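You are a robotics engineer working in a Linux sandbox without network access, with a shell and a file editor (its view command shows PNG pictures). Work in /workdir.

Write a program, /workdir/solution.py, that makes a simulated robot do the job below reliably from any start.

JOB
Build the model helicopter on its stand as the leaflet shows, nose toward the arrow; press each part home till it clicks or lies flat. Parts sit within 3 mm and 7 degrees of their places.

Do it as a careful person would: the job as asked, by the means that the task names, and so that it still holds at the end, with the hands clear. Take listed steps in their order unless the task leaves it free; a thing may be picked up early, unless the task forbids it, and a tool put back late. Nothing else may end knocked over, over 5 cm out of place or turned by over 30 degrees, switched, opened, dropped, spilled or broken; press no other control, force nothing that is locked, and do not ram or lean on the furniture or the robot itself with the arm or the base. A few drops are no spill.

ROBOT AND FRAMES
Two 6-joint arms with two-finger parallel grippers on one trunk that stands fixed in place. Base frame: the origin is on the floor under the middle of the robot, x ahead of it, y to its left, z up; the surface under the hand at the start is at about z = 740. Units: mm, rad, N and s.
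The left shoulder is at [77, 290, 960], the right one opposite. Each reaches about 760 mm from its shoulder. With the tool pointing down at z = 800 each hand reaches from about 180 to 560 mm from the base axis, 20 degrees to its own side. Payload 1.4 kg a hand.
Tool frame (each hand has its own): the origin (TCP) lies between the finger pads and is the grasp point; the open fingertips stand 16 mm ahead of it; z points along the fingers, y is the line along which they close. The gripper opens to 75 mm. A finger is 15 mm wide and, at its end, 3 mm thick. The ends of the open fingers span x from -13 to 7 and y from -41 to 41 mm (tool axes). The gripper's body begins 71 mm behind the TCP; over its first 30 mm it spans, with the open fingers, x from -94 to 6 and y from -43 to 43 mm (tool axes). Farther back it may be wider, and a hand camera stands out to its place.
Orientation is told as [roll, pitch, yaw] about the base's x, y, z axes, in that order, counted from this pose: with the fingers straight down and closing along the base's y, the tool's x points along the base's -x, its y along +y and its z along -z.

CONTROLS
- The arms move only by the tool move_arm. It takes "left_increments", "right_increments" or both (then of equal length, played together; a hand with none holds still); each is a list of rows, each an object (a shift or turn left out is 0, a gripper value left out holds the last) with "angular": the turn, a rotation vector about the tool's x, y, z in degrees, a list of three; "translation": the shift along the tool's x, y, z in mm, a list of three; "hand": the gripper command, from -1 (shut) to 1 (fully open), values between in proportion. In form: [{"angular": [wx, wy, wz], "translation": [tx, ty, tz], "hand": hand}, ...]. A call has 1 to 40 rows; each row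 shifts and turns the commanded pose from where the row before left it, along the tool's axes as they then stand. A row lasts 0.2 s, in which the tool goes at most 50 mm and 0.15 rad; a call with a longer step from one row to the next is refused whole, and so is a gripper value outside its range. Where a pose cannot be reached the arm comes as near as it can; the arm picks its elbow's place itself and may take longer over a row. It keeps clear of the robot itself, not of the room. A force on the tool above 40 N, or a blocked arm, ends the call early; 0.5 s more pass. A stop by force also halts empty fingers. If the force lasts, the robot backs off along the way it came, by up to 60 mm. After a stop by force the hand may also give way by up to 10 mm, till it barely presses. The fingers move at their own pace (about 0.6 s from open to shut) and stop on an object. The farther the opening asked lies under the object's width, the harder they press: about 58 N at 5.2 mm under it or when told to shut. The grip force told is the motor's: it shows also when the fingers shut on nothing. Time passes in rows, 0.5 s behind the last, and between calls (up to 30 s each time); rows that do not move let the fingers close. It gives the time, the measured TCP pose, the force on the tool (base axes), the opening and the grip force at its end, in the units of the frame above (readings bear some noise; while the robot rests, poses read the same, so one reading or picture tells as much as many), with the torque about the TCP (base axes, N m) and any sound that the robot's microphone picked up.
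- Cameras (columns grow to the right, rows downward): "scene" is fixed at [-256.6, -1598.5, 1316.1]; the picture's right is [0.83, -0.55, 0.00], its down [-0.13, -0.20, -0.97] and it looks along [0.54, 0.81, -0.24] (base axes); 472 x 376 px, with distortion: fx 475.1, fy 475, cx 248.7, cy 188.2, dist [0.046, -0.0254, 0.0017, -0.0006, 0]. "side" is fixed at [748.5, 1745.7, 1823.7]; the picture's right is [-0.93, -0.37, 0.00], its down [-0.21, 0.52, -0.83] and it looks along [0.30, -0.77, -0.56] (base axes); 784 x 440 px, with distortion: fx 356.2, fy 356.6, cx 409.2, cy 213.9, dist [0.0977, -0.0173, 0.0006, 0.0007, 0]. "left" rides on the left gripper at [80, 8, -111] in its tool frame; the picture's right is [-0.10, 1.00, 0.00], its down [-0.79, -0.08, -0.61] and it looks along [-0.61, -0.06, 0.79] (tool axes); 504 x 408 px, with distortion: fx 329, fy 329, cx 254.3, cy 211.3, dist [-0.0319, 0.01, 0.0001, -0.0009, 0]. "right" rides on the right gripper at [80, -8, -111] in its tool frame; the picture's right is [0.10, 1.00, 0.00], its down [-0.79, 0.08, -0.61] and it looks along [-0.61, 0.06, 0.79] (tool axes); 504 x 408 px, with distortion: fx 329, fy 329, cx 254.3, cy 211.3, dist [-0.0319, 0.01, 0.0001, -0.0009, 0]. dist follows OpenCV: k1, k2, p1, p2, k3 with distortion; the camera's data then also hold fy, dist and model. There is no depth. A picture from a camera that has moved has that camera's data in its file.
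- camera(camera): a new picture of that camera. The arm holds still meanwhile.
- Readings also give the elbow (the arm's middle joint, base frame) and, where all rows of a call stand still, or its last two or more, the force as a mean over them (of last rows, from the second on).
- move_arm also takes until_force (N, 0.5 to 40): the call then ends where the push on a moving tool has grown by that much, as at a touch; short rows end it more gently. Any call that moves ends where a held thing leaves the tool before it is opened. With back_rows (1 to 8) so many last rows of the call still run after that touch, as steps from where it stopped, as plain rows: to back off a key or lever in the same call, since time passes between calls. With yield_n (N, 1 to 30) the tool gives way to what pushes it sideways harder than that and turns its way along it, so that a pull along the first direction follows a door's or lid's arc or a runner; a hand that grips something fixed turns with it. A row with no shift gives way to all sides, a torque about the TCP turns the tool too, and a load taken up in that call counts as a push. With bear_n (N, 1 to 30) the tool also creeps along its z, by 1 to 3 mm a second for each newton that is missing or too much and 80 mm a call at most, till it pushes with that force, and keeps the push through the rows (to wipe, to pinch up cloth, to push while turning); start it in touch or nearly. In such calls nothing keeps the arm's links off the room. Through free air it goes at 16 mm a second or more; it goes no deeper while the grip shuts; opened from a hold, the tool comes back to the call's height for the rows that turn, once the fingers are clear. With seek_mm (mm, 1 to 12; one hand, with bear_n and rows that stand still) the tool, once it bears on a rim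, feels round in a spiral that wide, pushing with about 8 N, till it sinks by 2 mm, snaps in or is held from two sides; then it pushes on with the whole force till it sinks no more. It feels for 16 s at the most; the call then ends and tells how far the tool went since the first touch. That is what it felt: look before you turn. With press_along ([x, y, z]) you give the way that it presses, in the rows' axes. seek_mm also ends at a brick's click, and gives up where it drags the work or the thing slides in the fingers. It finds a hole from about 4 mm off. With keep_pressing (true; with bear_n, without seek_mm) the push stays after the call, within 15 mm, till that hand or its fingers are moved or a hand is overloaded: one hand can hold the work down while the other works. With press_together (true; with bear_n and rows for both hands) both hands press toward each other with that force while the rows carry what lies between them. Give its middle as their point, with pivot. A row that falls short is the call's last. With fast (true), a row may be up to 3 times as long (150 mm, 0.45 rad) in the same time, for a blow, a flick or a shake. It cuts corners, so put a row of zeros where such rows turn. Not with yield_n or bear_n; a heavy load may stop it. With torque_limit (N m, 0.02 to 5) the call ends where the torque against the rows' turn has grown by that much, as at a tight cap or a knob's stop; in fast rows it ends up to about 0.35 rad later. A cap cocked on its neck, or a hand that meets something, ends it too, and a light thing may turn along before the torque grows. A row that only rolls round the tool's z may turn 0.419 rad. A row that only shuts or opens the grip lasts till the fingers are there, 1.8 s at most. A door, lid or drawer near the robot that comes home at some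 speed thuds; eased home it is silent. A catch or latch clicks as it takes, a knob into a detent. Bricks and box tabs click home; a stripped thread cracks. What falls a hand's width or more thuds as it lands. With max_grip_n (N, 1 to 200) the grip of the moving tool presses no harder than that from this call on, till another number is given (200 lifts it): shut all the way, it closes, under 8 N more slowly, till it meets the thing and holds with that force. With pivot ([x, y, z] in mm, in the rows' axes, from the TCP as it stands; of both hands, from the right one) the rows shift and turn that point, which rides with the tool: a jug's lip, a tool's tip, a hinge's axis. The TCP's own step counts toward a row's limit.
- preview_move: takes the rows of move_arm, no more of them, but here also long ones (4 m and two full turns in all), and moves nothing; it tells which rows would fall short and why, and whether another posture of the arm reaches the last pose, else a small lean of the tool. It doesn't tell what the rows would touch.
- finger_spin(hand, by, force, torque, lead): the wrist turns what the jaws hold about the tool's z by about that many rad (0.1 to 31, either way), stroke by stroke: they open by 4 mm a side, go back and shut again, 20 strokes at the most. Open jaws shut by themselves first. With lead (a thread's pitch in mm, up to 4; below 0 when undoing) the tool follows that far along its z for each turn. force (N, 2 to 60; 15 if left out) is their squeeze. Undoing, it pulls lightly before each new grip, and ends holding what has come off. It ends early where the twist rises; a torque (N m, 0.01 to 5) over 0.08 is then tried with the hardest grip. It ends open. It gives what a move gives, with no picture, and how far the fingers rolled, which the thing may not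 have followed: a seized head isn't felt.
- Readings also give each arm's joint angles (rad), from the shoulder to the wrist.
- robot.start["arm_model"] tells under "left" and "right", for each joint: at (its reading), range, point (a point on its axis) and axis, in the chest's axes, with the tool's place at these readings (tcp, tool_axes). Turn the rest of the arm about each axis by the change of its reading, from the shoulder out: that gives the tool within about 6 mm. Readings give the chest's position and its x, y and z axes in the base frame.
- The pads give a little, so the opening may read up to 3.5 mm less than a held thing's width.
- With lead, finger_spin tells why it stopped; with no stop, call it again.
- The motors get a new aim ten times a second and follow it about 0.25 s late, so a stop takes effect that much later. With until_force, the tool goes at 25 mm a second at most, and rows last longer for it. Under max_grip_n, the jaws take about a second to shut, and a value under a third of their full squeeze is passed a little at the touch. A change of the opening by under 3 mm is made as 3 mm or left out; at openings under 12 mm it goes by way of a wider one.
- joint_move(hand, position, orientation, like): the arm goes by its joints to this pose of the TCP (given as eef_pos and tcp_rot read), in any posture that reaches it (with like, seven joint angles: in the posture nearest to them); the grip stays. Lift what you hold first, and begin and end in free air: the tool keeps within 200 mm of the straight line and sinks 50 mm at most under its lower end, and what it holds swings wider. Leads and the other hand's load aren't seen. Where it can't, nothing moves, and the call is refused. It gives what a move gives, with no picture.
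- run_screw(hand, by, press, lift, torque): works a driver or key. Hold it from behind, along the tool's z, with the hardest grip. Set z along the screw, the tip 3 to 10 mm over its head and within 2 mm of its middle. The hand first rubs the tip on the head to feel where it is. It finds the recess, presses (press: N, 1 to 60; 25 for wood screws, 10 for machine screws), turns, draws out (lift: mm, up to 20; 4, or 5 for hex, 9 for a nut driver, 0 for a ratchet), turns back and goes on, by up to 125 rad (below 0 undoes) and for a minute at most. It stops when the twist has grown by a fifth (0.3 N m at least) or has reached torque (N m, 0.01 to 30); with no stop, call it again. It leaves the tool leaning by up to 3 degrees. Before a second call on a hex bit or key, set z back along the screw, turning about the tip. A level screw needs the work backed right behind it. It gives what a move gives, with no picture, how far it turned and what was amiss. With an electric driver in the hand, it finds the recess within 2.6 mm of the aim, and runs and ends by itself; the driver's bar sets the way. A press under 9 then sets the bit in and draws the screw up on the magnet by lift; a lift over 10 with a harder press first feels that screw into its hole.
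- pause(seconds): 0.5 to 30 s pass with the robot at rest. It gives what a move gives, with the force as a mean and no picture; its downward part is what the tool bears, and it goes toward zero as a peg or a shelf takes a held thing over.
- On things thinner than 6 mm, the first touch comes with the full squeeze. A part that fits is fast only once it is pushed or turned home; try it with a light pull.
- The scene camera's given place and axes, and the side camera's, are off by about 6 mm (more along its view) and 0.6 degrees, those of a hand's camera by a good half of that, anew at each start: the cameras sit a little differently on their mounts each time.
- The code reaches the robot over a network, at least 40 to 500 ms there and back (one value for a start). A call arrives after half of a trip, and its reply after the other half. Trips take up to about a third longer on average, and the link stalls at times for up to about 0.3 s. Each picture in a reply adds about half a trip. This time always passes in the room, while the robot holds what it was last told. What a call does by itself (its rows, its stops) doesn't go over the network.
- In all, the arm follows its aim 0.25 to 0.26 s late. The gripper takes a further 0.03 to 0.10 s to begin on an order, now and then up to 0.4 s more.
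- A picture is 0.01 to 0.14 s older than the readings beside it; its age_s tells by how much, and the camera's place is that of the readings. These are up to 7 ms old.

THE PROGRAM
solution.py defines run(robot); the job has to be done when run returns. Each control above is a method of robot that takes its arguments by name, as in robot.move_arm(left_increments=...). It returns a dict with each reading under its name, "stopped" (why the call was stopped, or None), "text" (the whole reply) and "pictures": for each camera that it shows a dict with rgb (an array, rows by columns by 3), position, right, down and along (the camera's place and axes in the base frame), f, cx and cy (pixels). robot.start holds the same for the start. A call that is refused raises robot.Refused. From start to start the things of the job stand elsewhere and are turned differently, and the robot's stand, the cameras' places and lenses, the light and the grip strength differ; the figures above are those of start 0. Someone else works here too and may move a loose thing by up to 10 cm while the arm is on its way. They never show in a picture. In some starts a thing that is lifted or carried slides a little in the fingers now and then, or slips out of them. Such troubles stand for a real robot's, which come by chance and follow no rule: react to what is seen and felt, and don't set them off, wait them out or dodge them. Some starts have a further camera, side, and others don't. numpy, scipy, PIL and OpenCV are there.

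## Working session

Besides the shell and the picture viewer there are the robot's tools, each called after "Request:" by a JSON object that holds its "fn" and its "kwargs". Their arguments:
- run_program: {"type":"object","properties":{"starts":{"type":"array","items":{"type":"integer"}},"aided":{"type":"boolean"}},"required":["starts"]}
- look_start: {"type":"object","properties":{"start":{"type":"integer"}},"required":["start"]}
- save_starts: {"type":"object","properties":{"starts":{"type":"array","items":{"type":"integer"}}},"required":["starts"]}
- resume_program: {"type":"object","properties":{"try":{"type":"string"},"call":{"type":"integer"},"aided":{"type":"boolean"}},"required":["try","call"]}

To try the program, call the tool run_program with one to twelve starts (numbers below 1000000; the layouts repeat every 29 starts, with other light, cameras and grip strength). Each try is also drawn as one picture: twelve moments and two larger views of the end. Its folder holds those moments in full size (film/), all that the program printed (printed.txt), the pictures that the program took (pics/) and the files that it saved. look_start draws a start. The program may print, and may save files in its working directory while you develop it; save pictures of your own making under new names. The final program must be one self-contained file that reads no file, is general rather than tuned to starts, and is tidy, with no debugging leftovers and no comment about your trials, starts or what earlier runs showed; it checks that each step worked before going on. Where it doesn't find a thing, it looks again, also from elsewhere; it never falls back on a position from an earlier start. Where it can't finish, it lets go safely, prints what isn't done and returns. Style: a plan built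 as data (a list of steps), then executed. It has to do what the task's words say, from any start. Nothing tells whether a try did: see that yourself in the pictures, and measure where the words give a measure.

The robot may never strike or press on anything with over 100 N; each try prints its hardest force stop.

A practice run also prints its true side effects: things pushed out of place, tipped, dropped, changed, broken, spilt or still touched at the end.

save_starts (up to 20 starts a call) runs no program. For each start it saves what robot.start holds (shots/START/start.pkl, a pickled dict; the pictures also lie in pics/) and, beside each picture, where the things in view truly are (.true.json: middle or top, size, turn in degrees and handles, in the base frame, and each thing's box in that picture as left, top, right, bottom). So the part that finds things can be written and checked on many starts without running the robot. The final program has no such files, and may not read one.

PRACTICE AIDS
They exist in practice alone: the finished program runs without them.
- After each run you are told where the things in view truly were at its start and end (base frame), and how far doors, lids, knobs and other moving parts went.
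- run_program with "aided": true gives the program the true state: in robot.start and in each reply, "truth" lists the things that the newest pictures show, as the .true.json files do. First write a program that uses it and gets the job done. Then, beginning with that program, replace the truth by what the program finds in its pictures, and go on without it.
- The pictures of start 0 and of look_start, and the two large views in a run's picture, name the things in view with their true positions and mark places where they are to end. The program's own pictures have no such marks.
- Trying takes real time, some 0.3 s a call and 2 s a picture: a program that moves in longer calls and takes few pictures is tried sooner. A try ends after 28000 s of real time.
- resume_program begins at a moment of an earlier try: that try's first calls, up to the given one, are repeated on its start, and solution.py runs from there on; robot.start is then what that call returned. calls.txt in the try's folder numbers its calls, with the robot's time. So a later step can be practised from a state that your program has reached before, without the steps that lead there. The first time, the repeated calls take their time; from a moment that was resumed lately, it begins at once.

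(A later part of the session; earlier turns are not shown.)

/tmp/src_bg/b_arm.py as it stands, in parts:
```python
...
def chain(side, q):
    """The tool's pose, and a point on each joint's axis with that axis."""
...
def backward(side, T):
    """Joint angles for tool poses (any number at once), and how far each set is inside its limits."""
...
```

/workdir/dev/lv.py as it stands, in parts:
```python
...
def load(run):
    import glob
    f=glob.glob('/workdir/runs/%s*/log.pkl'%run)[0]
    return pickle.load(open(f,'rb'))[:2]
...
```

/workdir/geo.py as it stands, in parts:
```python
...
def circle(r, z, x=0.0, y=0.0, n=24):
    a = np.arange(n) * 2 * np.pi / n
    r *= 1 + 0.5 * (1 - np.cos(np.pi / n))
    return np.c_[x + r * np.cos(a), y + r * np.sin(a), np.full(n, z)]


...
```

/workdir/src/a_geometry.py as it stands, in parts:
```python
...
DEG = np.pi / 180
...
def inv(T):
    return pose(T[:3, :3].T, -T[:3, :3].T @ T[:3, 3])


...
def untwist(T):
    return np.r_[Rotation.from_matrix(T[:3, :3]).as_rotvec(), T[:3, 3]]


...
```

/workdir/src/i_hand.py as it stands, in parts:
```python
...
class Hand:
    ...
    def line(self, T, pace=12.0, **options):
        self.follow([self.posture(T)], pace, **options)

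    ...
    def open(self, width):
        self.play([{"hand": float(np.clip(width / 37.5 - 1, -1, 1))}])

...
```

Request:
{"fn": "run_program", "kwargs": {"starts": [0]}}

```text
start 0: the program ran to its end; ended at 318 s after 251 calls; force stops 0; side effects: none; picture: runs/015_start0/film.png
truly, at the start (base frame, mm): building stand middle [475.0, -10.0, 749.0], turned -90.0 degrees; flight battery middle [559.0, 420.0, 749.0], turned -98.0 degrees; swashplate middle [281.0, -204.0, 746.0], turned 137.0 degrees; lower rotor middle [628.0, 119.0, 747.0], turned -93.0 degrees; rotor spacer middle [568.0, 37.0, 749.0], turned -140.0 degrees; upper rotor middle [649.0, -174.0, 747.0], turned -93.0 degrees; landing gear middle [357.0, 197.0, 757.0], turned 132.0 degrees; helicopter frame middle [526.0, 211.0, 758.0], turned -80.0 degrees; motor middle [346.0, -267.0, 749.0], turned 82.0 degrees; motor middle [475.0, -350.0, 749.0], turned 86.0 degrees; main shaft middle [566.0, -383.0, 756.0], turned 164.0 degrees; receiver middle [551.0, -151.0, 749.0], turned 91.0 degrees; tail boom middle [410.0, -190.0, 757.0], turned 169.0 degrees; canopy middle [473.0, 423.0, 761.0], turned 73.0 degrees; flybar middle [346.0, -20.0, 749.0], turned 119.0 degrees; shaft block middle [572.0, -280.0, 755.0], turned -90.0 degrees
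truly, at the end (base frame, mm): building stand middle [475.0, -10.0, 749.0], turned -90.0 degrees; flight battery middle [559.0, 420.0, 749.0], turned -98.0 degrees; swashplate middle [281.0, -204.0, 746.0], turned 137.0 degrees; lower rotor middle [628.0, 119.0, 747.0], turned -93.0 degrees; rotor spacer middle [568.0, 37.0, 749.0], turned -140.0 degrees; upper rotor middle [649.0, -174.0, 747.0], turned -93.0 degrees; landing gear middle [357.0, 197.0, 757.0], turned 132.0 degrees; helicopter frame middle [526.0, 211.0, 758.0], turned -80.0 degrees; motor middle [346.0, -267.0, 749.0], turned 82.0 degrees; motor middle [475.0, -350.0, 749.0], turned 86.0 degrees; main shaft middle [566.0, -383.0, 756.0], turned 164.0 degrees; receiver middle [551.0, -151.0, 749.0], turned 91.0 degrees; tail boom middle [410.0, -190.0, 757.0], turned 169.0 degrees; canopy middle [473.0, 423.0, 761.0], turned 73.0 degrees; flybar middle [346.0, -20.0, 749.0], turned 119.0 degrees; shaft block middle [572.0, -280.0, 755.0], turned -90.0 degrees
time: 284.0
left_eef_pos: [441.5, 89.6, 755.6]
left_tcp_rot: [-0.126, -0.173, 0.18]
left_contact_force: [-5.7, 3.5, 15.7]
left_mean force: [-5.74, 3.62, 16.58]
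left_wrist_torque: [0.06, 0.07, 0.02]
left_gripper_width: 0.0
left_grasp_force: 42.1
left_joint angles: [0.445, 0.813, 0.0, 1.604, 0.511, 1.569, 0.614]
left_elbow: [250.9, 209.1, 1142.0]
right_eef_pos: [348.9, -186.2, 956.7]
right_tcp_rot: [0.005, 0.0, -0.001]
right_contact_force: [0.7, -0.6, 0.2]
right_mean force: [-0.1, -0.18, -0.03]
right_wrist_torque: [0.01, -0.02, -0.01]
right_gripper_width: 74.9
right_grasp_force: 0.0
right_joint angles: [0.326, 0.305, 0.0, 1.564, 1.271, 1.566, 0.33]
right_elbow: [154.0, -267.9, 1212.1]
left joints allow a turn about the tool's z of: [2.793, -1.396]
chest position: [-0.2, 0.1, 960.0]
chest axes: [[1.0, 0.0, 0.0003], [0.0, 1.0, 0.0], [-0.0003, 0.0, 1.0]]
```

```bash
cd /workdir && cat > /tmp/a.py <<'EOF'
import sys;sys.path.insert(0,'dev')
from lv import *
np.set_printoptions(precision=1,suppress=True,linewidth=220)
D=pickle.load(open('runs/015_start0/stiff.pkl','rb'))
X=[];Y=[];tags=[]
for d in D:
    q=backward('left',d['T'])[0];qc=backward('left',d['cmd'])[0]
    T,P,A=chain('left',q)
    f=np.array(d['r'].get('left_mean force',d['f']))
    tau=(np.cross(A,T[:3,3]-P)@f)/1000+A@d['t']
    X.append(q-qc);Y.append(tau);tags.append(d['tag'])
    if d['tag'][-1:] in '03' : print('%-6s'%d['tag'],'%.0f'%d['cmd'][2,3],(d['T']-d['cmd'])[:3,3],f,d['t']*100,(q-qc)*1000,tau*10)
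X=np.array(X);Y=np.array(Y)
import cv2
img=np.full((800,1200,3),255,np.uint8)
for j in range(6):
    k=np.array([t[:-1] in('down','side','up') for t in tags])
    a,b=np.polyfit(X[k,j],Y[k,j],1);print(j,'kp',a,'off',b,'res',np.std(Y[k,j]-a*X[k,j]-b))
    ox,oy=j%3*400+200,j//3*400+200;sx=180/np.abs(X[k,j]).max();sy=180/np.abs(Y[k,j]).max()
    cv2.line(img,(ox-190,oy),(ox+190,oy),(0,0,0));cv2.line(img,(ox,oy-190),(ox,oy+190),(0,0,0))
    cv2.putText(img,'j%d x%.3f y%.2f'%(j+1,180/sx,180/sy),(ox-190,oy-180),0,.5,(0,0,0))
    for x,y,t in zip(X[:,j],Y[:,j],tags): cv2.circle(img,(int(ox+x*sx),int(oy-y*sy)),2,{'down':(0,0,255),'up':(255,0,0),'side':(0,160,0)}.get(t[:-1],(0,0,0)),-1)
cv2.imwrite('v/a.png',img)
EOF
python /tmp/a.py
```

```text
       866 [-0.9  0.2 -0.2] [ 0.9 -0.5 -0.2] [1. 1. 6.] [3.5 1.4 0.5 2.3 7.5 5.5] [ 0.6 -0.3 -2.5 -2.  -0.8  0.8]
down0  777 [0.4 0.7 1.6] [ 0.5 -0.2  0.5] [ 1.  0. -4.] [ 1.7 -5.  -3.   7.1  7.   3.7] [ 1.  -1.8 -2.8 -1.  -0.4 -0.3]
down0  773 [1.  1.  1.8] [-0.9 -0.4  0.6] [3. 0. 2.] [ 0.6 -5.7 -3.8  6.7  6.7  2.6] [ 0.3  0.6  3.3  2.4 -0.1  0.4]
down0  769 [1.5 0.9 1.9] [0.2 0.3 0.6] [ 5. -1.  2.] [ 1.8 -3.3 -7.7 10.1  6.9  1.8] [-0.7 -1.7 -1.8 -0.4  0.9  0.1]
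down0  765 [1.4 0.8 1.8] [-0.2 -0.2  1. ] [ 6.  1. -2.] [ 2.2 -3.4 -7.   9.6  6.9  2.2] [ 0.5 -1.4 -0.   1.   0.5 -0.1]
down0  761 [1.  0.7 1.2] [-0.1 -0.1  1.1] [0. 0. 1.] [ 2.4 -2.4 -4.7  6.2  6.9  2.4] [ 0.  -1.9 -0.8  0.6 -0.   0.1]
down0  757 [0.4 0.6 0.4] [-0.5  0.   0.6] [3. 0. 6.] [ 2.5 -0.9 -1.4  1.5  6.9  2.5] [-0.8 -0.2  1.5  1.4  0.5  0.6]
down0  753 [0.5 0.5 2.3] [0.1 0.3 5. ] [ 3.  2. -4.] [ 2.8 -9.9 -1.   8.2  6.7  2.8] [-0.1 -9.3 -5.3  1.9  1.  -0.5]
down0  749 [0.5 1.  6. ] [-0.9 -0.8 11.5] [8. 4. 0.] [  0.6 -23.3  -5.5  28.    6.9   2.6] [  1.3 -18.8  -6.    7.6   0.5   0.3]
down0  745 [0.5 0.8 9.9] [-1.  -0.3 14.8] [1. 6. 3.] [  1.8 -38.7  -8.3  47.2   7.1   1.8] [ -0.  -24.4  -8.3   9.6   0.8   0.4]
down0  741 [ 0.5  0.9 13.8] [-0.8 -1.  16.9] [ 1.  4. -1.] [  1.6 -53.5 -12.1  67.7   7.3   1.6] [  1.9 -28.5 -10.8  10.1  -0.3   0.3]
down0  737 [ 0.8  1.1 17.8] [-0.6 -0.6 21.8] [-3.  5. -1.] [  0.5 -69.6 -15.   86.7   7.3   2.5] [  1.1 -38.  -16.4  11.8   0.3   0.1]
side0  737 [ 5.9  0.8 17.8] [-1.2 -0.8 17.2] [2. 9. 0.] [  4.8 -56.8 -38.5  99.4   7.5   4.8] [  1.2 -28.   -9.   11.6   0.3   0.3]
side0  737 [-3.   0.3 18. ] [-1.8  0.  16.5] [ -4. -17.  -1.] [  4.1 -47.5 -37.3 126.    9.9   3.2] [ -0.5 -28.4  -7.6  11.5   0.9  -0.2]
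side0  737 [ 1.5 -3.2 17.9] [ 0.7 -1.5 17.1] [  2. -16.   1.] [ 15.9 -46.7 -44.2 121.7   3.9  17.9] [  3.2 -34.2 -18.8   5.8  -1.6   0.8]
side0  737 [ 1.5  4.3 18.1] [-0.2  2.  13.7] [-1. -7.  0.] [  3.1 -47.9 -44.3 119.4  28.9   1.1] [ -4.2 -25.8 -12.6   6.2   4.5  -1. ]
side0  737 [ 1.4  1.6 18. ] [-0.5 -0.5 15.2] [ 3. -9. -1.] [  4.8 -53.2 -37.  111.4  14.2  -0.1] [  1.  -27.7 -11.6   8.   -0.    0.2]
side0  737 [ 1.8  0.4 18.1] [-0.8  0.3 14.9] [ -6. -18.   0.] [  2.3 -50.9 -37.9 110.4   4.5   2.4] [ -0.9 -27.6 -10.7   8.4   0.8  -0.2]
side0  737 [ 1.5  0.6 17.8] [ 0.3 -0.3 15.1] [  3. -12.   2.] [  4.5 -49.8 -40.4 115.   10.5   9.5] [  0.5 -29.6 -15.6   5.6   0.8   0.3]
side0  737 [ 1.4  1.1 17.9] [-0.5 -0.9 15.9] [ 0. -7. -2.] [  4.2 -50.3 -40.2 115.7   8.4  -8.8] [  2.  -28.6 -11.8   8.6  -0.4   0.2]
up0    741 [ 1.4  0.9 14.1] [0.4 0.3 9.9] [ 1. -1. -5.] [  5.  -34.2 -38.8  98.1   8.3  -8. ] [  0.1 -19.1 -10.6   3.8   1.2  -0.6]
up0    745 [ 1.4  1.  10.3] [ 0.8 -0.4  5.3] [ 5.  3. -2.] [  4.2 -19.8 -35.2  78.2   8.1  -7.8] [  1.3 -11.   -7.7   1.1   0.1  -0. ]
up0    749 [1.6 0.6 6.5] [ 1.   0.5 -0. ] [ 0.  1. -2.] [  5.4  -2.8 -35.   62.    8.1  -3.6] [-0.6 -2.1 -4.8 -2.5  0.7 -0.4]
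up0    753 [5.2 1.1 5.4] [ 0.8  0.1 -1. ] [ 2.  3. -4.] [  4.2  -2.9 -32.3  41.2   7.8  -0.8] [ 0.5  0.5 -2.3 -2.   0.1 -0.4]
up0    757 [5.4 1.6 4.5] [ 0.4 -0.2 -0.8] [2. 0. 0.] [  1.7  -0.4 -30.1  33.6   7.4  -1.3] [ 0.5  0.8 -0.8 -1.3 -0.3  0.1]
up0    761 [4.5 1.8 4.1] [ 0.3 -0.4 -0.8] [ 1.  1. -1.] [  0.3   0.3 -27.3  31.1   7.6  -0.7] [ 1.   1.2 -0.2 -0.9 -0.6  0.1]
up0    765 [4.8 1.5 4.5] [ 0.2 -0.1 -1.2] [ 0. -1. -1.] [  1.9  -0.7 -28.   31.8   7.4  -1.1] [ 0.4  1.7  0.2 -1.2 -0.3 -0.1]
up0    769 [3.6 1.2 3.5] [-0.1  0.1 -1.1] [4. 0. 1.] [  2.9   2.6 -24.9  28.4   7.8  -1.1] [-0.4  2.   1.3 -0.5  0.5  0. ]
up0    773 [3.4 0.8 3.5] [ 0.3  0.3 -0.7] [ 4. -1.  0.] [  3.9   0.7 -22.2  25.6   7.6   1.9] [-0.5  0.5 -0.9 -1.3  0.8 -0.1]
up0    777 [4.  0.3 4. ] [ 0.  -0.1 -1.1] [ 5. -1. -1.] [  6.1   1.  -25.2  28.3   7.5   4.1] [ 0.3  1.9  1.2 -0.6  0.2 -0. ]
up0    781 [4.5 0.7 3.9] [ 0.4 -0.  -0.7] [ 3.  0. -2.] [  4.3   1.9 -25.7  26.    7.3   4.3] [ 0.4  0.5 -1.  -1.4  0.1 -0.2]
       866 [ 5.  -0.6  2.7] [-0.1  0.  -0.7] [5. 3. 4.] [  9.8  17.3 -28.7  15.6   7.5   9.8] [-0.5  1.5  1.7  0.1  0.6  0.4]
       866 [ 4.5 -1.5  7.2] [-0.9 -0.2 -0.2] [ 0.  0. -5.] [  6.4  -1.7 -28.6  23.1  -0.7   5.1] [ 0.8  1.5  3.5  2.2  0.1 -0.9]
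       866 [ 5.8 -2.4  3.6] [-0.   0.1 -0.8] [-2. -6.  1.] [  6.6  19.4 -41.7  28.4  -7.3   3.3] [-0.6  2.   1.1 -0.7  0.2  0.1]
       863 [ 6.1 -0.3  4.3] [ 1.1 -0.5 -0.4] [-1.  0. -1.] [  4.4  13.2 -34.4  22.6   5.    6.8] [ 2.1  0.4 -2.3 -1.8 -1.1  0.2]
       863 [4.6 0.8 3.7] [-0.4 -0.5 -1.1] [ 0. -4.  4.] [ -0.   12.5 -33.3  27.6   0.9  -2.9] [ 1.   3.5  4.7  1.7 -0.5  0.5]
       862 [7.5 0.  5.6] [-1.3  0.1 -0.2] [-2. -3.  4.] [ -0.9 -32.5  -8.7 -12.8  -4.7   0.7] [-1.1  1.4  3.5  1.6 -0.2  0.1]
down3  773 [12.   0.7  5.2] [-0.9  0.4  0.6] [-3.  1.  1.] [ -0.5 -26.3 -19.1  -6.7  -1.8   1.1] [-1.3  0.4  3.   2.6  0.4 -0.3]
down3  769 [11.1  0.8  5.1] [-1.  -0.1  0.4] [-1.  2. -2.] [ -2.1 -26.3 -16.   -6.7  -3.7  -0. ] [ 0.3  1.1  3.4  2.7 -0.1 -0.2]
down3  765 [11.9  0.1  5.8] [-0.5 -0.   0.8] [-2.  1. -1.] [  1.3 -29.3 -16.   -6.8  -2.3   1.8] [ 0.1 -1.   1.5  2.4 -0.1 -0.2]
down3  761 [10.9  0.   5.4] [-1.  -0.1  0.7] [-4.  2.  1.] [  0.6 -28.9 -12.2  -8.   -3.7   1.3] [-0.1  0.3  3.3  3.2 -0.5 -0.1]
down3  757 [10.9  0.   5.6] [-1.8  0.1  1. ] [ 1.  2. -2.] [  0.6 -27.9 -13.6  -5.6  -3.6   1.4] [-0.5  1.3  5.8  4.9  0.5 -0.1]
down3  753 [10.8  0.1  6.3] [-1.1  0.2  1.8] [-4. -1.  1.] [  0.4 -30.5 -11.6  -4.9  -3.5   1.2] [-1.  -2.2  3.3  4.9  0.2 -0.3]
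down3  749 [10.8  0.1 10.2] [-1.4  0.   2.5] [-3. -3.  0.] [  0.4 -41.2  -8.3   2.5  -3.5   1.2] [-0.5 -3.4  4.1  6.5  0.1 -0.2]
down3  745 [10.9  0.2 13.9] [-0.7  0.   4.1] [ 1. -6.  2.] [  0.6 -44.4 -14.   18.4  -2.6   0.9] [-0.4 -9.2  1.3  8.1  0.3  0.2]
down3  741 [11.   0.2 17.8] [0.  0.1 5.4] [-1. -5.  0.] [  1.1 -49.2 -18.1  33.2  -1.9   0.8] [ -0.2 -13.7  -1.1   9.3   0.5  -0.1]
down3  737 [11.2 -0.2 21.4] [0.3 0.3 6.5] [ 4. -4.  1.] [  2.2 -53.  -22.8  47.7  -2.3   2. ] [ -0.8 -16.8  -2.1  10.9   1.3   0.2]
down3  733 [11.3 -0.1 25.3] [2.6 0.3 8.1] [ -4. -11.   3.] [  1.7 -59.8 -24.2  60.   -2.7   1.7] [ -0.4 -25.9 -10.3   9.5   0.5  -0.2]
down3  729 [11.4 -0.2 29. ] [1.  0.  8.9] [-3. -4.  2.] [  2.4 -62.4 -30.2  76.5  -2.4   1.1] [  0.  -24.2  -4.3  14.6   0.3  -0. ]
down3  725 [11.6 -0.2 32.9] [ 1.1  0.5 10.8] [ -4. -43.  12.] [  2.5 -69.2 -31.6  88.8  -2.3   1.3] [ -2.2 -32.8  -8.6  14.1   0.3   0.5]
down3  721 [11.8  0.5 36.8] [-2.   0.5 12.9] [ -21. -130.    9.] [  0.3 -77.8 -30.8  98.6  -2.2  -1. ] [ -2.9 -40.2  -7.4  14.3  -0.9  -0.9]
down3  717 [12.2  0.2 41.5] [-2.1  0.8 13.9] [ -23. -135.    7.] [  1.2 -82.3 -37.5 117.8  -3.   -1.5] [ -3.5 -43.   -7.7  15.9  -0.4  -1.3]
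down3  713 [12.7  1.  45.6] [-2.7  0.4 16. ] [ -24. -159.    4.] [  0.2 -88.7 -40.5 131.2  -1.2  -6.6] [ -2.4 -49.4  -8.4  18.5  -0.8  -1.4]
down3  709 [12.9  0.8 49.6] [-2.7  0.4 17.3] [ -27. -176.    9.] [  0.3 -99.1 -37.1 139.3  -2.6  -7.3] [ -2.8 -54.2 -10.   19.4  -1.4  -1.2]
down3  705 [13.   1.  53.9] [-2.5  0.8 18.5] [ -32. -191.   11.] [   0.2 -105.6  -38.9  153.6   -1.8   -8.5] [ -3.9 -59.3 -12.5  19.9  -1.3  -1.6]
side3  708 [16.7  0.7 49.5] [ 1.4  1.6 17.5] [ -33. -188.    6.] [  1.1 -94.5 -55.  146.7  -4.2  -8.5] [ -4.3 -64.5 -24.6  12.   -0.1  -2.3]
side3  702 [10.   0.8 59.7] [-2.6  0.7 19.2] [ -36. -199.   10.] [  -0.3 -103.8  -44.   183.1   -3.1  -10.4] [ -3.7 -61.8 -12.8  21.3  -1.6  -2. ]
side3  705 [13.2 -1.7 55.1] [ 1.2 -0.5 17.4] [ -18. -189.  -11.] [  5.8 -96.  -54.  172.  -11.2 -11.7] [  2.8 -63.6 -23.2  12.8  -1.2  -1.8]
side3  705 [13.1  5.7 54.1] [ 0.1  2.8 19.1] [ -39. -205.   24.] [-13.  -99.7 -48.4 162.1   1.9 -25.1] [ -9.7 -67.5 -22.3  15.6   0.4  -2. ]
side3  705 [13.2  2.  54. ] [-0.9 -0.2 18. ] [   3. -188.  -17.] [   3.4 -100.3  -46.2  160.1    7.8   -9.5] [  1.9 -61.2 -17.1  16.8   1.1  -1.2]
side3  705 [14.   0.8 57.1] [-1.9  0.8 19.4] [ -18. -203.   11.] [  -2.2 -105.2  -47.5  167.5   -9.5  -16.4] [ -3.9 -64.1 -15.2  20.4  -0.3  -0.8]
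side3  705 [13.2  1.2 54.2] [ 0.7  2.3 18.4] [ -25. -192.   32.] [ -5.  -97.8 -50.6 165.   -4.7   7.3] [ -9.1 -65.9 -22.8  14.7   0.1  -0.3]
side3  705 [13.3  1.2 54.3] [-0.7  1.  18.1] [ -35. -196.    8.] [ -1.9 -98.1 -50.5 165.2  -6.7 -18. ] [ -3.6 -62.4 -18.3  16.3  -1.3  -2.1]
up3    709 [13.2  1.2 50.4] [ 1.4  1.5 16.3] [ -32. -172.    8.] [ -2.4 -88.5 -53.6 156.8  -7.6 -18.5] [ -4.2 -59.9 -22.6  11.8  -0.4  -2.2]
up3    713 [13.1  1.2 45.6] [ 1.2  1.  15. ] [ -29. -160.    2.] [ -1.4 -84.  -47.9 137.3  -5.9 -18.3] [ -2.5 -55.  -20.7  10.6  -0.4  -2.2]
up3    717 [12.8  1.2 41.4] [ 1.6  0.8 13.3] [ -32. -144.    7.] [ -2.  -77.4 -45.5 123.5  -6.9 -19.1] [ -2.3 -50.  -20.2   8.4  -1.5  -1.9]
up3    721 [12.7  1.1 37.4] [ 0.6  1.2 12. ] [ -26. -133.   10.] [ -2.1 -68.9 -46.5 113.   -7.4 -17.9] [ -3.9 -43.9 -16.1   8.4  -0.6  -1.4]
up3    725 [12.1  0.9 33. ] [ 2.4  1.  10.1] [-22. -77.   0.] [ -1.5 -65.1 -38.8  94.5  -7.3 -17.8] [ -1.8 -37.1 -16.1   7.5   0.1  -1.8]
up3    729 [12.1  0.9 29.2] [0.6 1.  7.8] [-15. -71.   5.] [ -1.5 -54.1 -43.7  88.2  -7.3 -17.8] [ -2.8 -27.3  -9.8   6.4   0.3  -1. ]
up3    733 [11.9  0.7 25.4] [5.4 0.6 7. ] [-6. -3.  2.] [ -0.6 -45.9 -43.9  78.1  -5.4 -11.9] [ -0.2 -28.3 -18.3   4.1   0.7  -0.5]
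up3    737 [11.7  1.1 21.6] [4.2 0.3 5.4] [-2. -1. -4.] [ -0.9 -42.7 -38.   61.8  -3.  -10.9] [  0.8 -21.7 -14.    3.2   0.9  -0.6]
up3    741 [11.6  1.1 17.8] [4.1 0.5 3.8] [-6.  0.  0.] [ -1.  -36.2 -36.4  49.6  -3.3 -11.2] [ -0.1 -17.4 -13.5   0.4   0.5  -0.6]
up3    745 [11.5  1.2 13.9] [3.4 0.4 2.8] [-5. -1.  0.] [ -2.5 -33.3 -30.   32.5  -5.1 -11.3] [  0.1 -13.8 -11.6  -0.6   0.2  -0.5]
up3    749 [10.9  0.8 10.1] [3.2 0.5 1.2] [-2.  1. -1.] [ -0.9 -26.7 -26.5  20.2  -3.3  -6.2] [ -0.2  -9.2 -10.6  -3.    0.6  -0.4]
up3    753 [7.7 0.5 6.2] [ 1.4  0.5 -0.6] [-3. -1. -1.] [ -1.  -17.  -18.9  12.   -3.7  -5.9] [-0.7 -1.5 -4.6 -3.4  0.5 -0.5]
up3    757 [9.2 0.3 5.1] [ 1.9  0.4 -1.1] [-1.  0. -2.] [  0.1 -20.  -16.9   1.9  -3.3  -4. ] [-0.2 -1.2 -6.1 -5.1  0.5 -0.4]
up3    761 [9.8 0.3 3.3] [ 1.3  0.2 -1.1] [-2.  0. -1.] [  0.2 -18.  -16.6  -5.4  -3.3  -3.3] [-0.   0.  -4.2 -4.1  0.1 -0.3]
up3    765 [10.8  0.5  1.8] [ 0.9  0.1 -0.8] [-1.  3.  4.] [ -0.2 -14.6 -20.1  -9.4  -3.3  -3.8] [-0.3  0.6 -2.4 -2.7 -0.3  0.2]
up3    769 [11.6  0.3  2.2] [ 0.5  0.3 -0.6] [ 0. -2.  1.] [  0.4 -15.7 -22.3  -9.   -3.8  -3.5] [-0.6  0.2 -1.7 -2.   0.3 -0. ]
up3    773 [11.4 -0.1  1.8] [ 1.5  0.  -0.9] [ 1. -2. -1.] [  1.5 -15.  -21.5 -10.5  -3.7  -1. ] [ 0.5 -0.8 -4.8 -4.2 -0.  -0. ]
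up3    777 [10.9 -0.1  2.2] [ 1.7 -0.1 -1.5] [-2. -1. -1.] [  1.4 -17.2 -18.7 -11.1  -3.7  -1.1] [ 1.   0.5 -5.1 -5.5 -0.6 -0.1]
       862 [ 6.8 -0.7  2.2] [ 0.  -0.3 -0.8] [-1.  1. -2.] [  1.6 -17.3 -11.4 -12.2  -4.6   0.9] [ 0.9  2.1  0.5 -1.4 -0.5 -0.1]
       864 [ 4.3  0.1 15.3] [ 1.2  0.2 -0. ] [ 5.  1. -1.] [  0.8 -33.8   5.7 -13.4   1.8  -0.1] [-0.9 -0.8 -3.4 -2.6  0.7 -0.5]
       864 [ 4.7  0.8 11.3] [ 0.8 -0.  -0.3] [1. 0. 1.] [ -0.7 -27.4  12.1 -26.2   0.9  -1.4] [ 0.3  1.  -1.3 -1.5  0.   0. ]
       866 [ 5.2 -0.3 12.5] [-2.4  0.6 -0.6] [ 3. -1. -3.] [  4.1 -36.5   7.1 -15.9  21.7  -3.8] [ 3.1  4.2  8.8  6.  -0.6 -0.8]
       866 [5.5 0.2 3.8] [-0.4  0.1 -0.7] [-2.  2. -3.] [ -0.1 -18.6  14.2 -31.3  14.3  -4.4] [ 0.8  3.4  3.2  1.2 -0.3 -0.3]
0 kp 34.98598615784798 off -0.1136441919715733 res 0.20342531877012418
1 kp 69.44353450289414 off 0.7267639375074915 res 0.7414459920606854
2 kp 46.79377522284655 off 0.6478614792424052 res 0.5136733389437333
3 kp 9.16762822179277 off -0.04154356023737628 res 0.3348012976335931
4 kp 6.072595195456181 off -0.0479082894508303 res 0.10966905756845124
5 kp 4.171858354092329 off -0.015325832414972351 res 0.05671094136197691
```

```bash
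cd /workdir && cat > /tmp/a.py <<'EOF'
import sys;sys.path.insert(0,'dev')
from lv import *
np.set_printoptions(precision=1,suppress=True,linewidth=220)
D=pickle.load(open('runs/015_start0/stiff.pkl','rb'))
prev=''
for i,d in enumerate(D):
    f=np.array(d['r'].get('left_mean force',d['f']))
    nxt=D[i+1]['tag'] if i+1<len(D) else ''
    if d['tag'][:2] in('','fr') or d['tag']!=nxt or d['r']['stopped']:
        e=untwist(d['T']@inv(d['cmd']))[:3]/DEG
        print(i,'%-6s'%d['tag'],d['cmd'][:3,3],(d['T']-d['cmd'])[:3,3],e,f,d['r']['stopped'],[l for l in d['r']['text'].split('\n') if not l.startswith(('left_','right_','time','chest','left joints'))])
EOF
python /tmp/a.py
```

```text
0        [260. 330. 866.] [-0.9  0.2 -0.2] [0.4 0.3 0.1] [ 0.9 -0.5 -0.2] None []
1 free   [260. 330. 781.] [0.5 0.4 1.9] [ 0.4 -0.1  0.1] [ 0.6 -0.1  0.2] None []
12 down0  [260. 330. 737.] [ 0.8  1.1 17.8] [0.4 0.2 0.1] [-0.6 -0.6 21.8] None ["left hand out of reach, approached as far as the arm can: row 1 (row 1: the arm would meet the robot's body; short by 3.0 mm and 0.0 rad)"]
20 side0  [260. 330. 737.] [ 1.4  1.1 17.9] [ 0.3  1.5 -0.7] [-0.5 -0.9 15.9] None []
31 up0    [260. 330. 781.] [4.5 0.7 3.9] [ 0.4  0.2 -0. ] [ 0.4 -0.  -0.7] None []
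32        [260. 330. 866.] [ 5.  -0.6  2.7] [ 0.4  0.3 -0. ] [-0.1  0.  -0.7] None []
33        [400. 330. 866.] [ 4.5 -1.5  7.2] [ 0.  -0.4 -0.1] [-0.9 -0.2 -0.2] None []
34 free   [400. 330. 781.] [ 7.1 -2.3  8.3] [ 0.1 -0.4  0.1] [-0.1  0.4  0.4] None []
50 down1  [400. 330. 717.] [ 6.8 -1.1 37.4] [-1.4 -0.4 -0.1] [-4.3  1.9 21.8] None []
58 side1  [400. 330. 717.] [ 7.  -1.1 37.6] [-1.5 -0.  -0.8] [-3.9  2.5 20.4] None []
74 up1    [400. 330. 781.] [ 4.6 -1.   3. ] [-0.5  0.4 -0.2] [-0.1  0.1 -0.8] None []
75        [400. 330. 866.] [ 5.8 -2.4  3.6] [-0.5  0.3 -0.2] [-0.   0.1 -0.8] None []
76        [390.8 330.  863.1] [ 6.1 -0.3  4.3] [-0.   0.1  0.2] [ 1.1 -0.5 -0.4] None []
77 free   [390.8 330.  778.1] [ 9.1 -0.2  8.4] [ 0.  -0.5  0.1] [ 0.3 -0.2  0.8] None []
88 down2  [390.8 330.  734.1] [ 5.8 -0.7 19.6] [ 0.1 -0.9  0.1] [-14.1  -0.6  25.6] None []
96 side2  [390.8 330.  734.1] [ 5.8 -0.2 19.7] [ 0.4 -0.9 -0.5] [-14.2  -1.1  25.9] None []
107 up2    [390.8 330.  778.1] [ 4.1 -0.6  3.2] [ 0.   0.3 -0.3] [ 0.1 -0.2 -1.2] None []
108        [390.8 330.  863.1] [4.6 0.8 3.7] [ 0.1  0.4 -0.1] [-0.4 -0.5 -1.1] None []
109        [310.3 330.  862.3] [7.5 0.  5.6] [ 0.1 -3.1  0.3] [-1.3  0.1 -0.2] None []
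110 free   [310.3 330.  777.3] [10.7  1.   5.8] [ 0.1 -2.9  0.2] [-1.  -0.1  0.8] None []
128 down3  [310.3 330.  705.3] [13.   1.  53.9] [-0.4  0.5 -0.3] [-2.5  0.8 18.5] None []
136 side3  [310.3 330.  705.3] [13.3  1.2 54.3] [-1.   0.9 -0.4] [-0.7  1.  18.1] None []
154 up3    [310.3 330.  777.3] [10.9 -0.1  2.2] [ 0.  -2.7  0. ] [ 1.7 -0.1 -1.5] None []
155        [310.3 330.  862.3] [ 6.8 -0.7  2.2] [ 0.  -2.4  0.1] [ 0.  -0.3 -0.8] None []
156        [552.  320.  863.9] [ 4.3  0.1 15.3] [ 0.2 -2.4  0. ] [ 1.2  0.2 -0. ] None []
157 free   [552.  320.  778.9] [11.3  2.1 17.6] [ 0.1 -2.9  0.1] [-0.7 -0.1  1.2] None []
175 down4  [552.  320.  706.9] [12.6  1.1 46.8] [ 0.2 -2.2  0.1] [-11.6  -0.3  17.9] None []
183 side4  [552.  320.  706.9] [12.5  1.1 47. ] [ 0.7 -2.2 -0.5] [-9.9 -0.5 18.1] None []
201 up4    [552.  320.  778.9] [ 9.3  0.4 11.6] [ 0.2 -2.4 -0.1] [ 0.   0.1 -0.5] None []
202        [552.  320.  863.9] [ 4.7  0.8 11.3] [ 0.2 -2.4  0. ] [ 0.8 -0.  -0.3] None []
203        [427.6  91.4 865.8] [ 5.2 -0.3 12.5] [ 0.  -2.9 -0.2] [-2.4  0.6 -0.6] None []
204 free   [427.6  91.4 780.8] [ 9.5  0.4 14. ] [ 0. -3.  0.] [-0.   0.2  1.1] None []
222 down5  [427.6  91.4 708.8] [13.9 -1.8 46.8] [-0.3 -2.4 -0.2] [-5.7  3.6 16.6] None []
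230 side5  [427.6  91.4 708.8] [13.7 -2.6 46.9] [-1.1 -1.5 -0.8] [-2.6  2.5 16.9] None []
248 up5    [427.6  91.4 780.8] [ 9.5 -0.6  6.5] [-0.2 -2.2 -0.1] [ 0.9 -0.2 -0.9] None []
249        [427.6  91.4 865.8] [5.5 0.2 3.8] [-0.1 -2.2 -0.1] [-0.4  0.1 -0.7] None []
```

View /workdir/v/a.png

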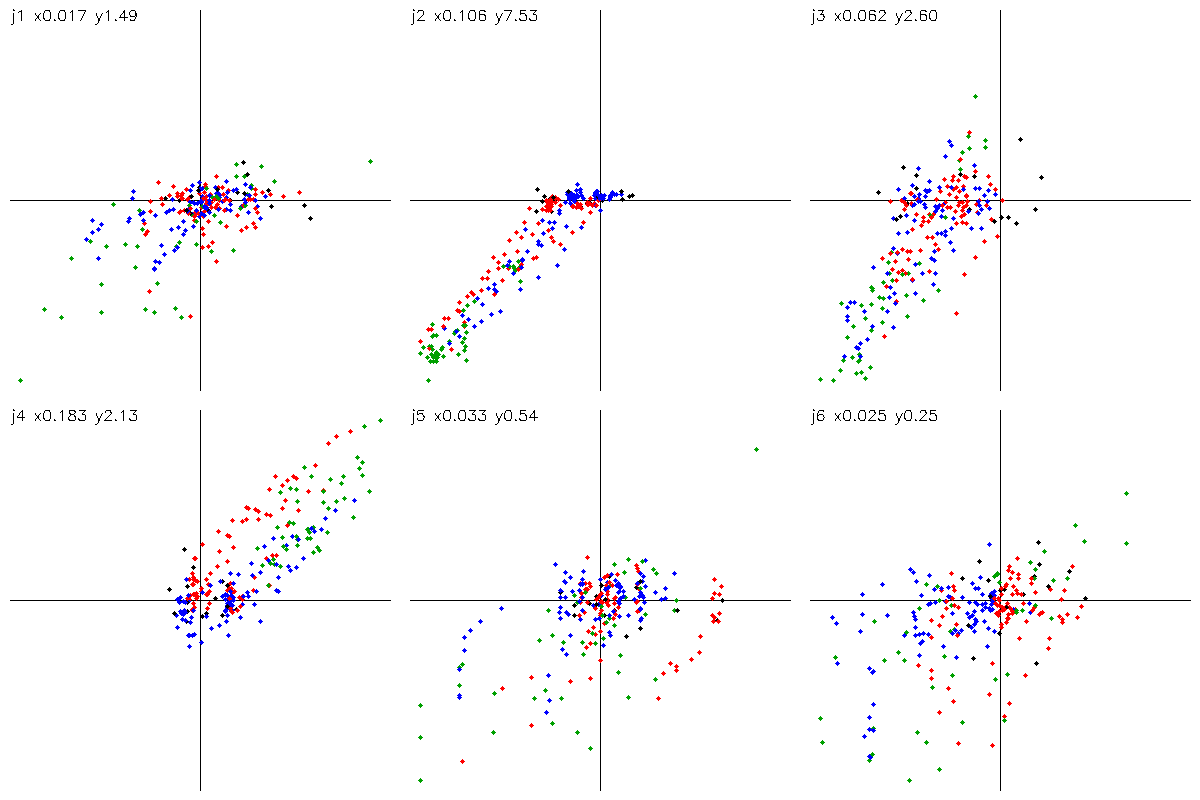

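```bash
cd /workdir && cat > /tmp/a.py <<'EOF'
import sys;sys.path.insert(0,'dev')
from lv import *
np.set_printoptions(precision=1,suppress=True,linewidth=220)
D=pickle.load(open('runs/015_start0/stiff.pkl','rb'))
for i,d in enumerate(D):
    for l in d['r']['text'].split('\n'):
        if not l.startswith(('left_','right_','time','chest','left joints')): print(i,d['tag'],l[:170])
for seg in '12345':
    X=[];Y=[];ph=[]
    for d in D:
        if d['tag'][-1:]!=seg: continue
        q=backward('left',d['T'])[0];qc=backward('left',d['cmd'])[0]
        T,P,A=chain('left',q)
        f=np.array(d['r'].get('left_mean force',d['f']))
        X.append(q-qc);Y.append((np.cross(A,T[:3,3]-P)@f)/1000+A@d['t']);ph.append(d['tag'][0])
    X=np.array(X);Y=np.array(Y);ph=np.array(ph)
    out=[]
    for j in range(6):
        k=np.abs(Y[:,1])>0.6
        A=np.c_[X[k,j],ph[k]=='d',ph[k]=='s',ph[k]=='u']
        c=np.linalg.lstsq(A,Y[k,j],rcond=None)[0]
        out.append('%.0f(%.2f/%.2f r%.2f)'%(c[0],c[1],c[3],np.std(A@c-Y[k,j])))
    print(seg,*out)
    if seg in '24':
        for x,y,p in zip(X,Y,ph): print('   ',p,x[1:4]*1000,y[1:4]*10)
EOF
python /tmp/a.py
```

```text
12 down0 left hand out of reach, approached as far as the arm can: row 1 (row 1: the arm would meet the robot's body; short by 3.0 mm and 0.0 rad)
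13 side0 left hand out of reach, approached as far as the arm can: row 1 (row 1: the arm would meet the robot's body; short by 5.0 mm and 0.0 rad)
1 57(-0.52/-0.25 r0.17) 65(-0.02/-0.75 r0.38) 51(0.69/1.00 r0.30) 14(-0.41/-0.84 r0.17) 11(-0.16/0.10 r0.08) 8(-0.14/0.04 r0.04)
2 23(-0.18/-0.00 r0.10) 73(0.59/0.80 r0.41) 67(1.40/1.94 r0.22) 7(-0.22/0.02 r0.15) 10(-0.04/-0.09 r0.08) 6(-0.03/0.05 r0.02)
    d [-12.9 -33.   43.3] [-1.5 -0.4  0. ]
    d [-16.3 -28.6  41.5] [-2.8 -2.1 -0.7]
    d [-13.7 -24.7  32.9] [-3.1 -3.1 -1.4]
    d [-15.7 -26.2  38.5] [-2.8 -2.5 -1.2]
    d [-11.1 -26.2  31.9] [-3.5 -3.1 -1.3]
    d [-12.8 -24.1  31.5] [-2.9 -2.1 -1. ]
    d [-11.6 -22.   30.2] [-1.9  0.1  0.1]
    d [-28.5 -18.9  40. ] [-15.6  -0.4   0.3]
    d [-45.9 -17.4  54. ] [-27.1   0.8   1.1]
    d [-62.1 -18.2  70.8] [-39.5   1.9   1.7]
    d [-79.6 -10.6  73.7] [-51.3   9.7   5.3]
    s [-85.5 -13.6  69.6] [-55.6   4.4   1.8]
    s [-73.5  -8.3  78.6] [-42.2  14.9   8.5]
    s [-79.2 -13.8  81.4] [-57.8   5.7   3.9]
    s [-78.6 -13.   76.2] [-52.7   6.8   4.1]
    s [-80.4  -5.2  63.6] [-46.2   7.6   4.1]
    s [-77.8  -5.   58.3] [-44.2   8.5   6.1]
    s [-78.8 -10.5  72.1] [-61.4   7.4   4.3]
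    s [-80.  -10.7  74.3] [-52.3   9.2   4.8]
    u [-62.  -17.5  69.2] [-37.3   8.5   4.7]
    u [-45.7 -16.7  52. ] [-25.4   7.9   4.3]
    u [-28.1 -18.6  38.7] [-12.    6.2   3. ]
    u [ -9.8 -20.9  25.5] [0.7 1.9 0.6]
    u [ -2.7 -27.7  34.2] [2.8 0.8 0.3]
    u [ -0.8 -25.7  26.3] [1.9 0.5 0.1]
    u [ -2.6 -24.1  28.4] [3.2 1.4 0.5]
    u [ -2.2 -25.5  31.6] [3.4 1.4 0.6]
    u [ -3.3 -26.   33.2] [ 1.7 -0.7 -0.6]
    u [ -2.4 -28.   34.4] [3.2 4.5 2. ]
    u [ -1.5 -24.4  30.8] [3.6 2.6 1. ]
3 72(-0.26/-0.05 r0.15) 80(2.43/1.25 r0.25) 45(0.67/0.25 r0.26) 10(0.52/-0.36 r0.15) 12(0.01/0.07 r0.07) 8(-0.04/0.01 r0.05)
4 61(-0.05/-0.07 r0.07) 81(2.17/1.84 r0.39) 68(0.92/0.85 r0.34) 10(0.37/-0.06 r0.20) 4(0.00/0.01 r0.04) 3(-0.01/-0.01 r0.02)
    d [-28.4 -11.5 -10.5] [-2.7 -0.8  0. ]
    d [-31.1 -12.9  -6.5] [-2.9 -0.3  0.7]
    d [-30.3 -15.4  -6.8] [-3.6 -1.7 -0.5]
    d [-28.3 -14.4  -4.8] [-0.7  2.8  2.3]
    d [-31.2 -14.8  -6.5] [-4.4 -3.4 -1.3]
    d [-31.3 -13.3  -5.9] [-2.7 -2.4 -0.9]
    d [-30.6 -12.7  -7.2] [-1.1  2.   1.8]
    d [-30.  -13.   -7.5] [-4.6 -3.3 -1.2]
    d [-28.2 -15.   -6.2] [-1.8  1.8  1.8]
    d [-33.7 -11.4  -7.3] [-3.9 -3.3 -1.3]
    d [-36.3 -12.3   1.2] [-9.7 -2.1  1. ]
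    d [-46.  -12.5  11. ] [-15.6  -1.    3.2]
    d [-55.9 -11.5  20. ] [-22.8   0.6   5.8]
    d [-65.6 -11.6  29.7] [-30.    0.5   7.5]
    d [-74.4 -13.8  42.8] [-39.7  -0.4   9.3]
    d [-82.5 -17.   56. ] [-46.6  -1.   10.7]
    d [-91.1 -20.5  71.1] [-49.4   1.2  13.1]
    d [-100.3  -22.    83.8] [-62.1  -6.5  10.9]
    s [-100.7  -31.7   84.9] [-75.3 -16.9   6.3]
    s [-98.3 -18.7  92.6] [-57.1  -2.6  13.2]
    s [-97.5 -32.1  98.3] [-67.4 -13.8   7.4]
    s [-97.3 -31.3  95. ] [-64.9 -10.7   9.1]
    s [-98.8 -27.6  91.2] [-61.2  -9.2   9.1]
    s [-98.3 -24.1  82. ] [-52.   -2.3  12.7]
    s [-98.8 -26.3  88.4] [-64.4 -14.5   6. ]
    s [-101.2  -21.    83.5] [-66.  -13.    7.4]
    u [-91.1 -22.5  74.9] [-53.6  -8.7   7.2]
    u [-80.8 -23.6  65.7] [-48.2  -8.4   6.3]
    u [-71.8 -22.3  53.4] [-41.1 -10.6   2.9]
    u [-62.  -23.   44.3] [-35.1 -12.1   0.4]
    u [-53.3 -20.1  30.8] [-25.7  -4.8   3.2]
    u [-43.5 -19.7  20.6] [-12.2  -1.5   2.2]
    u [-33.8 -19.6  10.7] [-8.5 -0.7  1.8]
    u [-23.7 -20.7   2.8] [-5.5 -0.9  0.9]
    u [-13.9 -21.5  -6.2] [ 2.1 -1.3 -1.3]
    u [-13.2 -16.6 -11.8] [ 6.3  1.9 -0.2]
    u [-12.5 -16.  -15.1] [ 1.5 -2.7 -2.4]
    u [-16.6 -10.9 -20.1] [ 1.6 -1.6 -1.4]
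    u [-16.4  -7.4 -23.9] [ 0.8 -2.  -1.8]
    u [-17.9  -6.4 -23.3] [ 0.7 -4.1 -3.2]
    u [-18.8  -5.5 -21.3] [ 3.2  0.7 -0.3]
    u [-19.1  -1.5 -23. ] [2.2 0.8 0. ]
    u [-16.8  -3.7 -19. ] [ 1.7 -1.3 -1.6]
    u [-18.2  -4.  -20.2] [2.4 1.4 0.3]
5 55(0.15/0.23 r0.14) 73(1.47/0.55 r0.38) 62(0.97/0.70 r0.24) 11(0.27/-0.44 r0.24) 8(-0.31/-0.12 r0.07) 8(0.03/0.14 r0.03)
```

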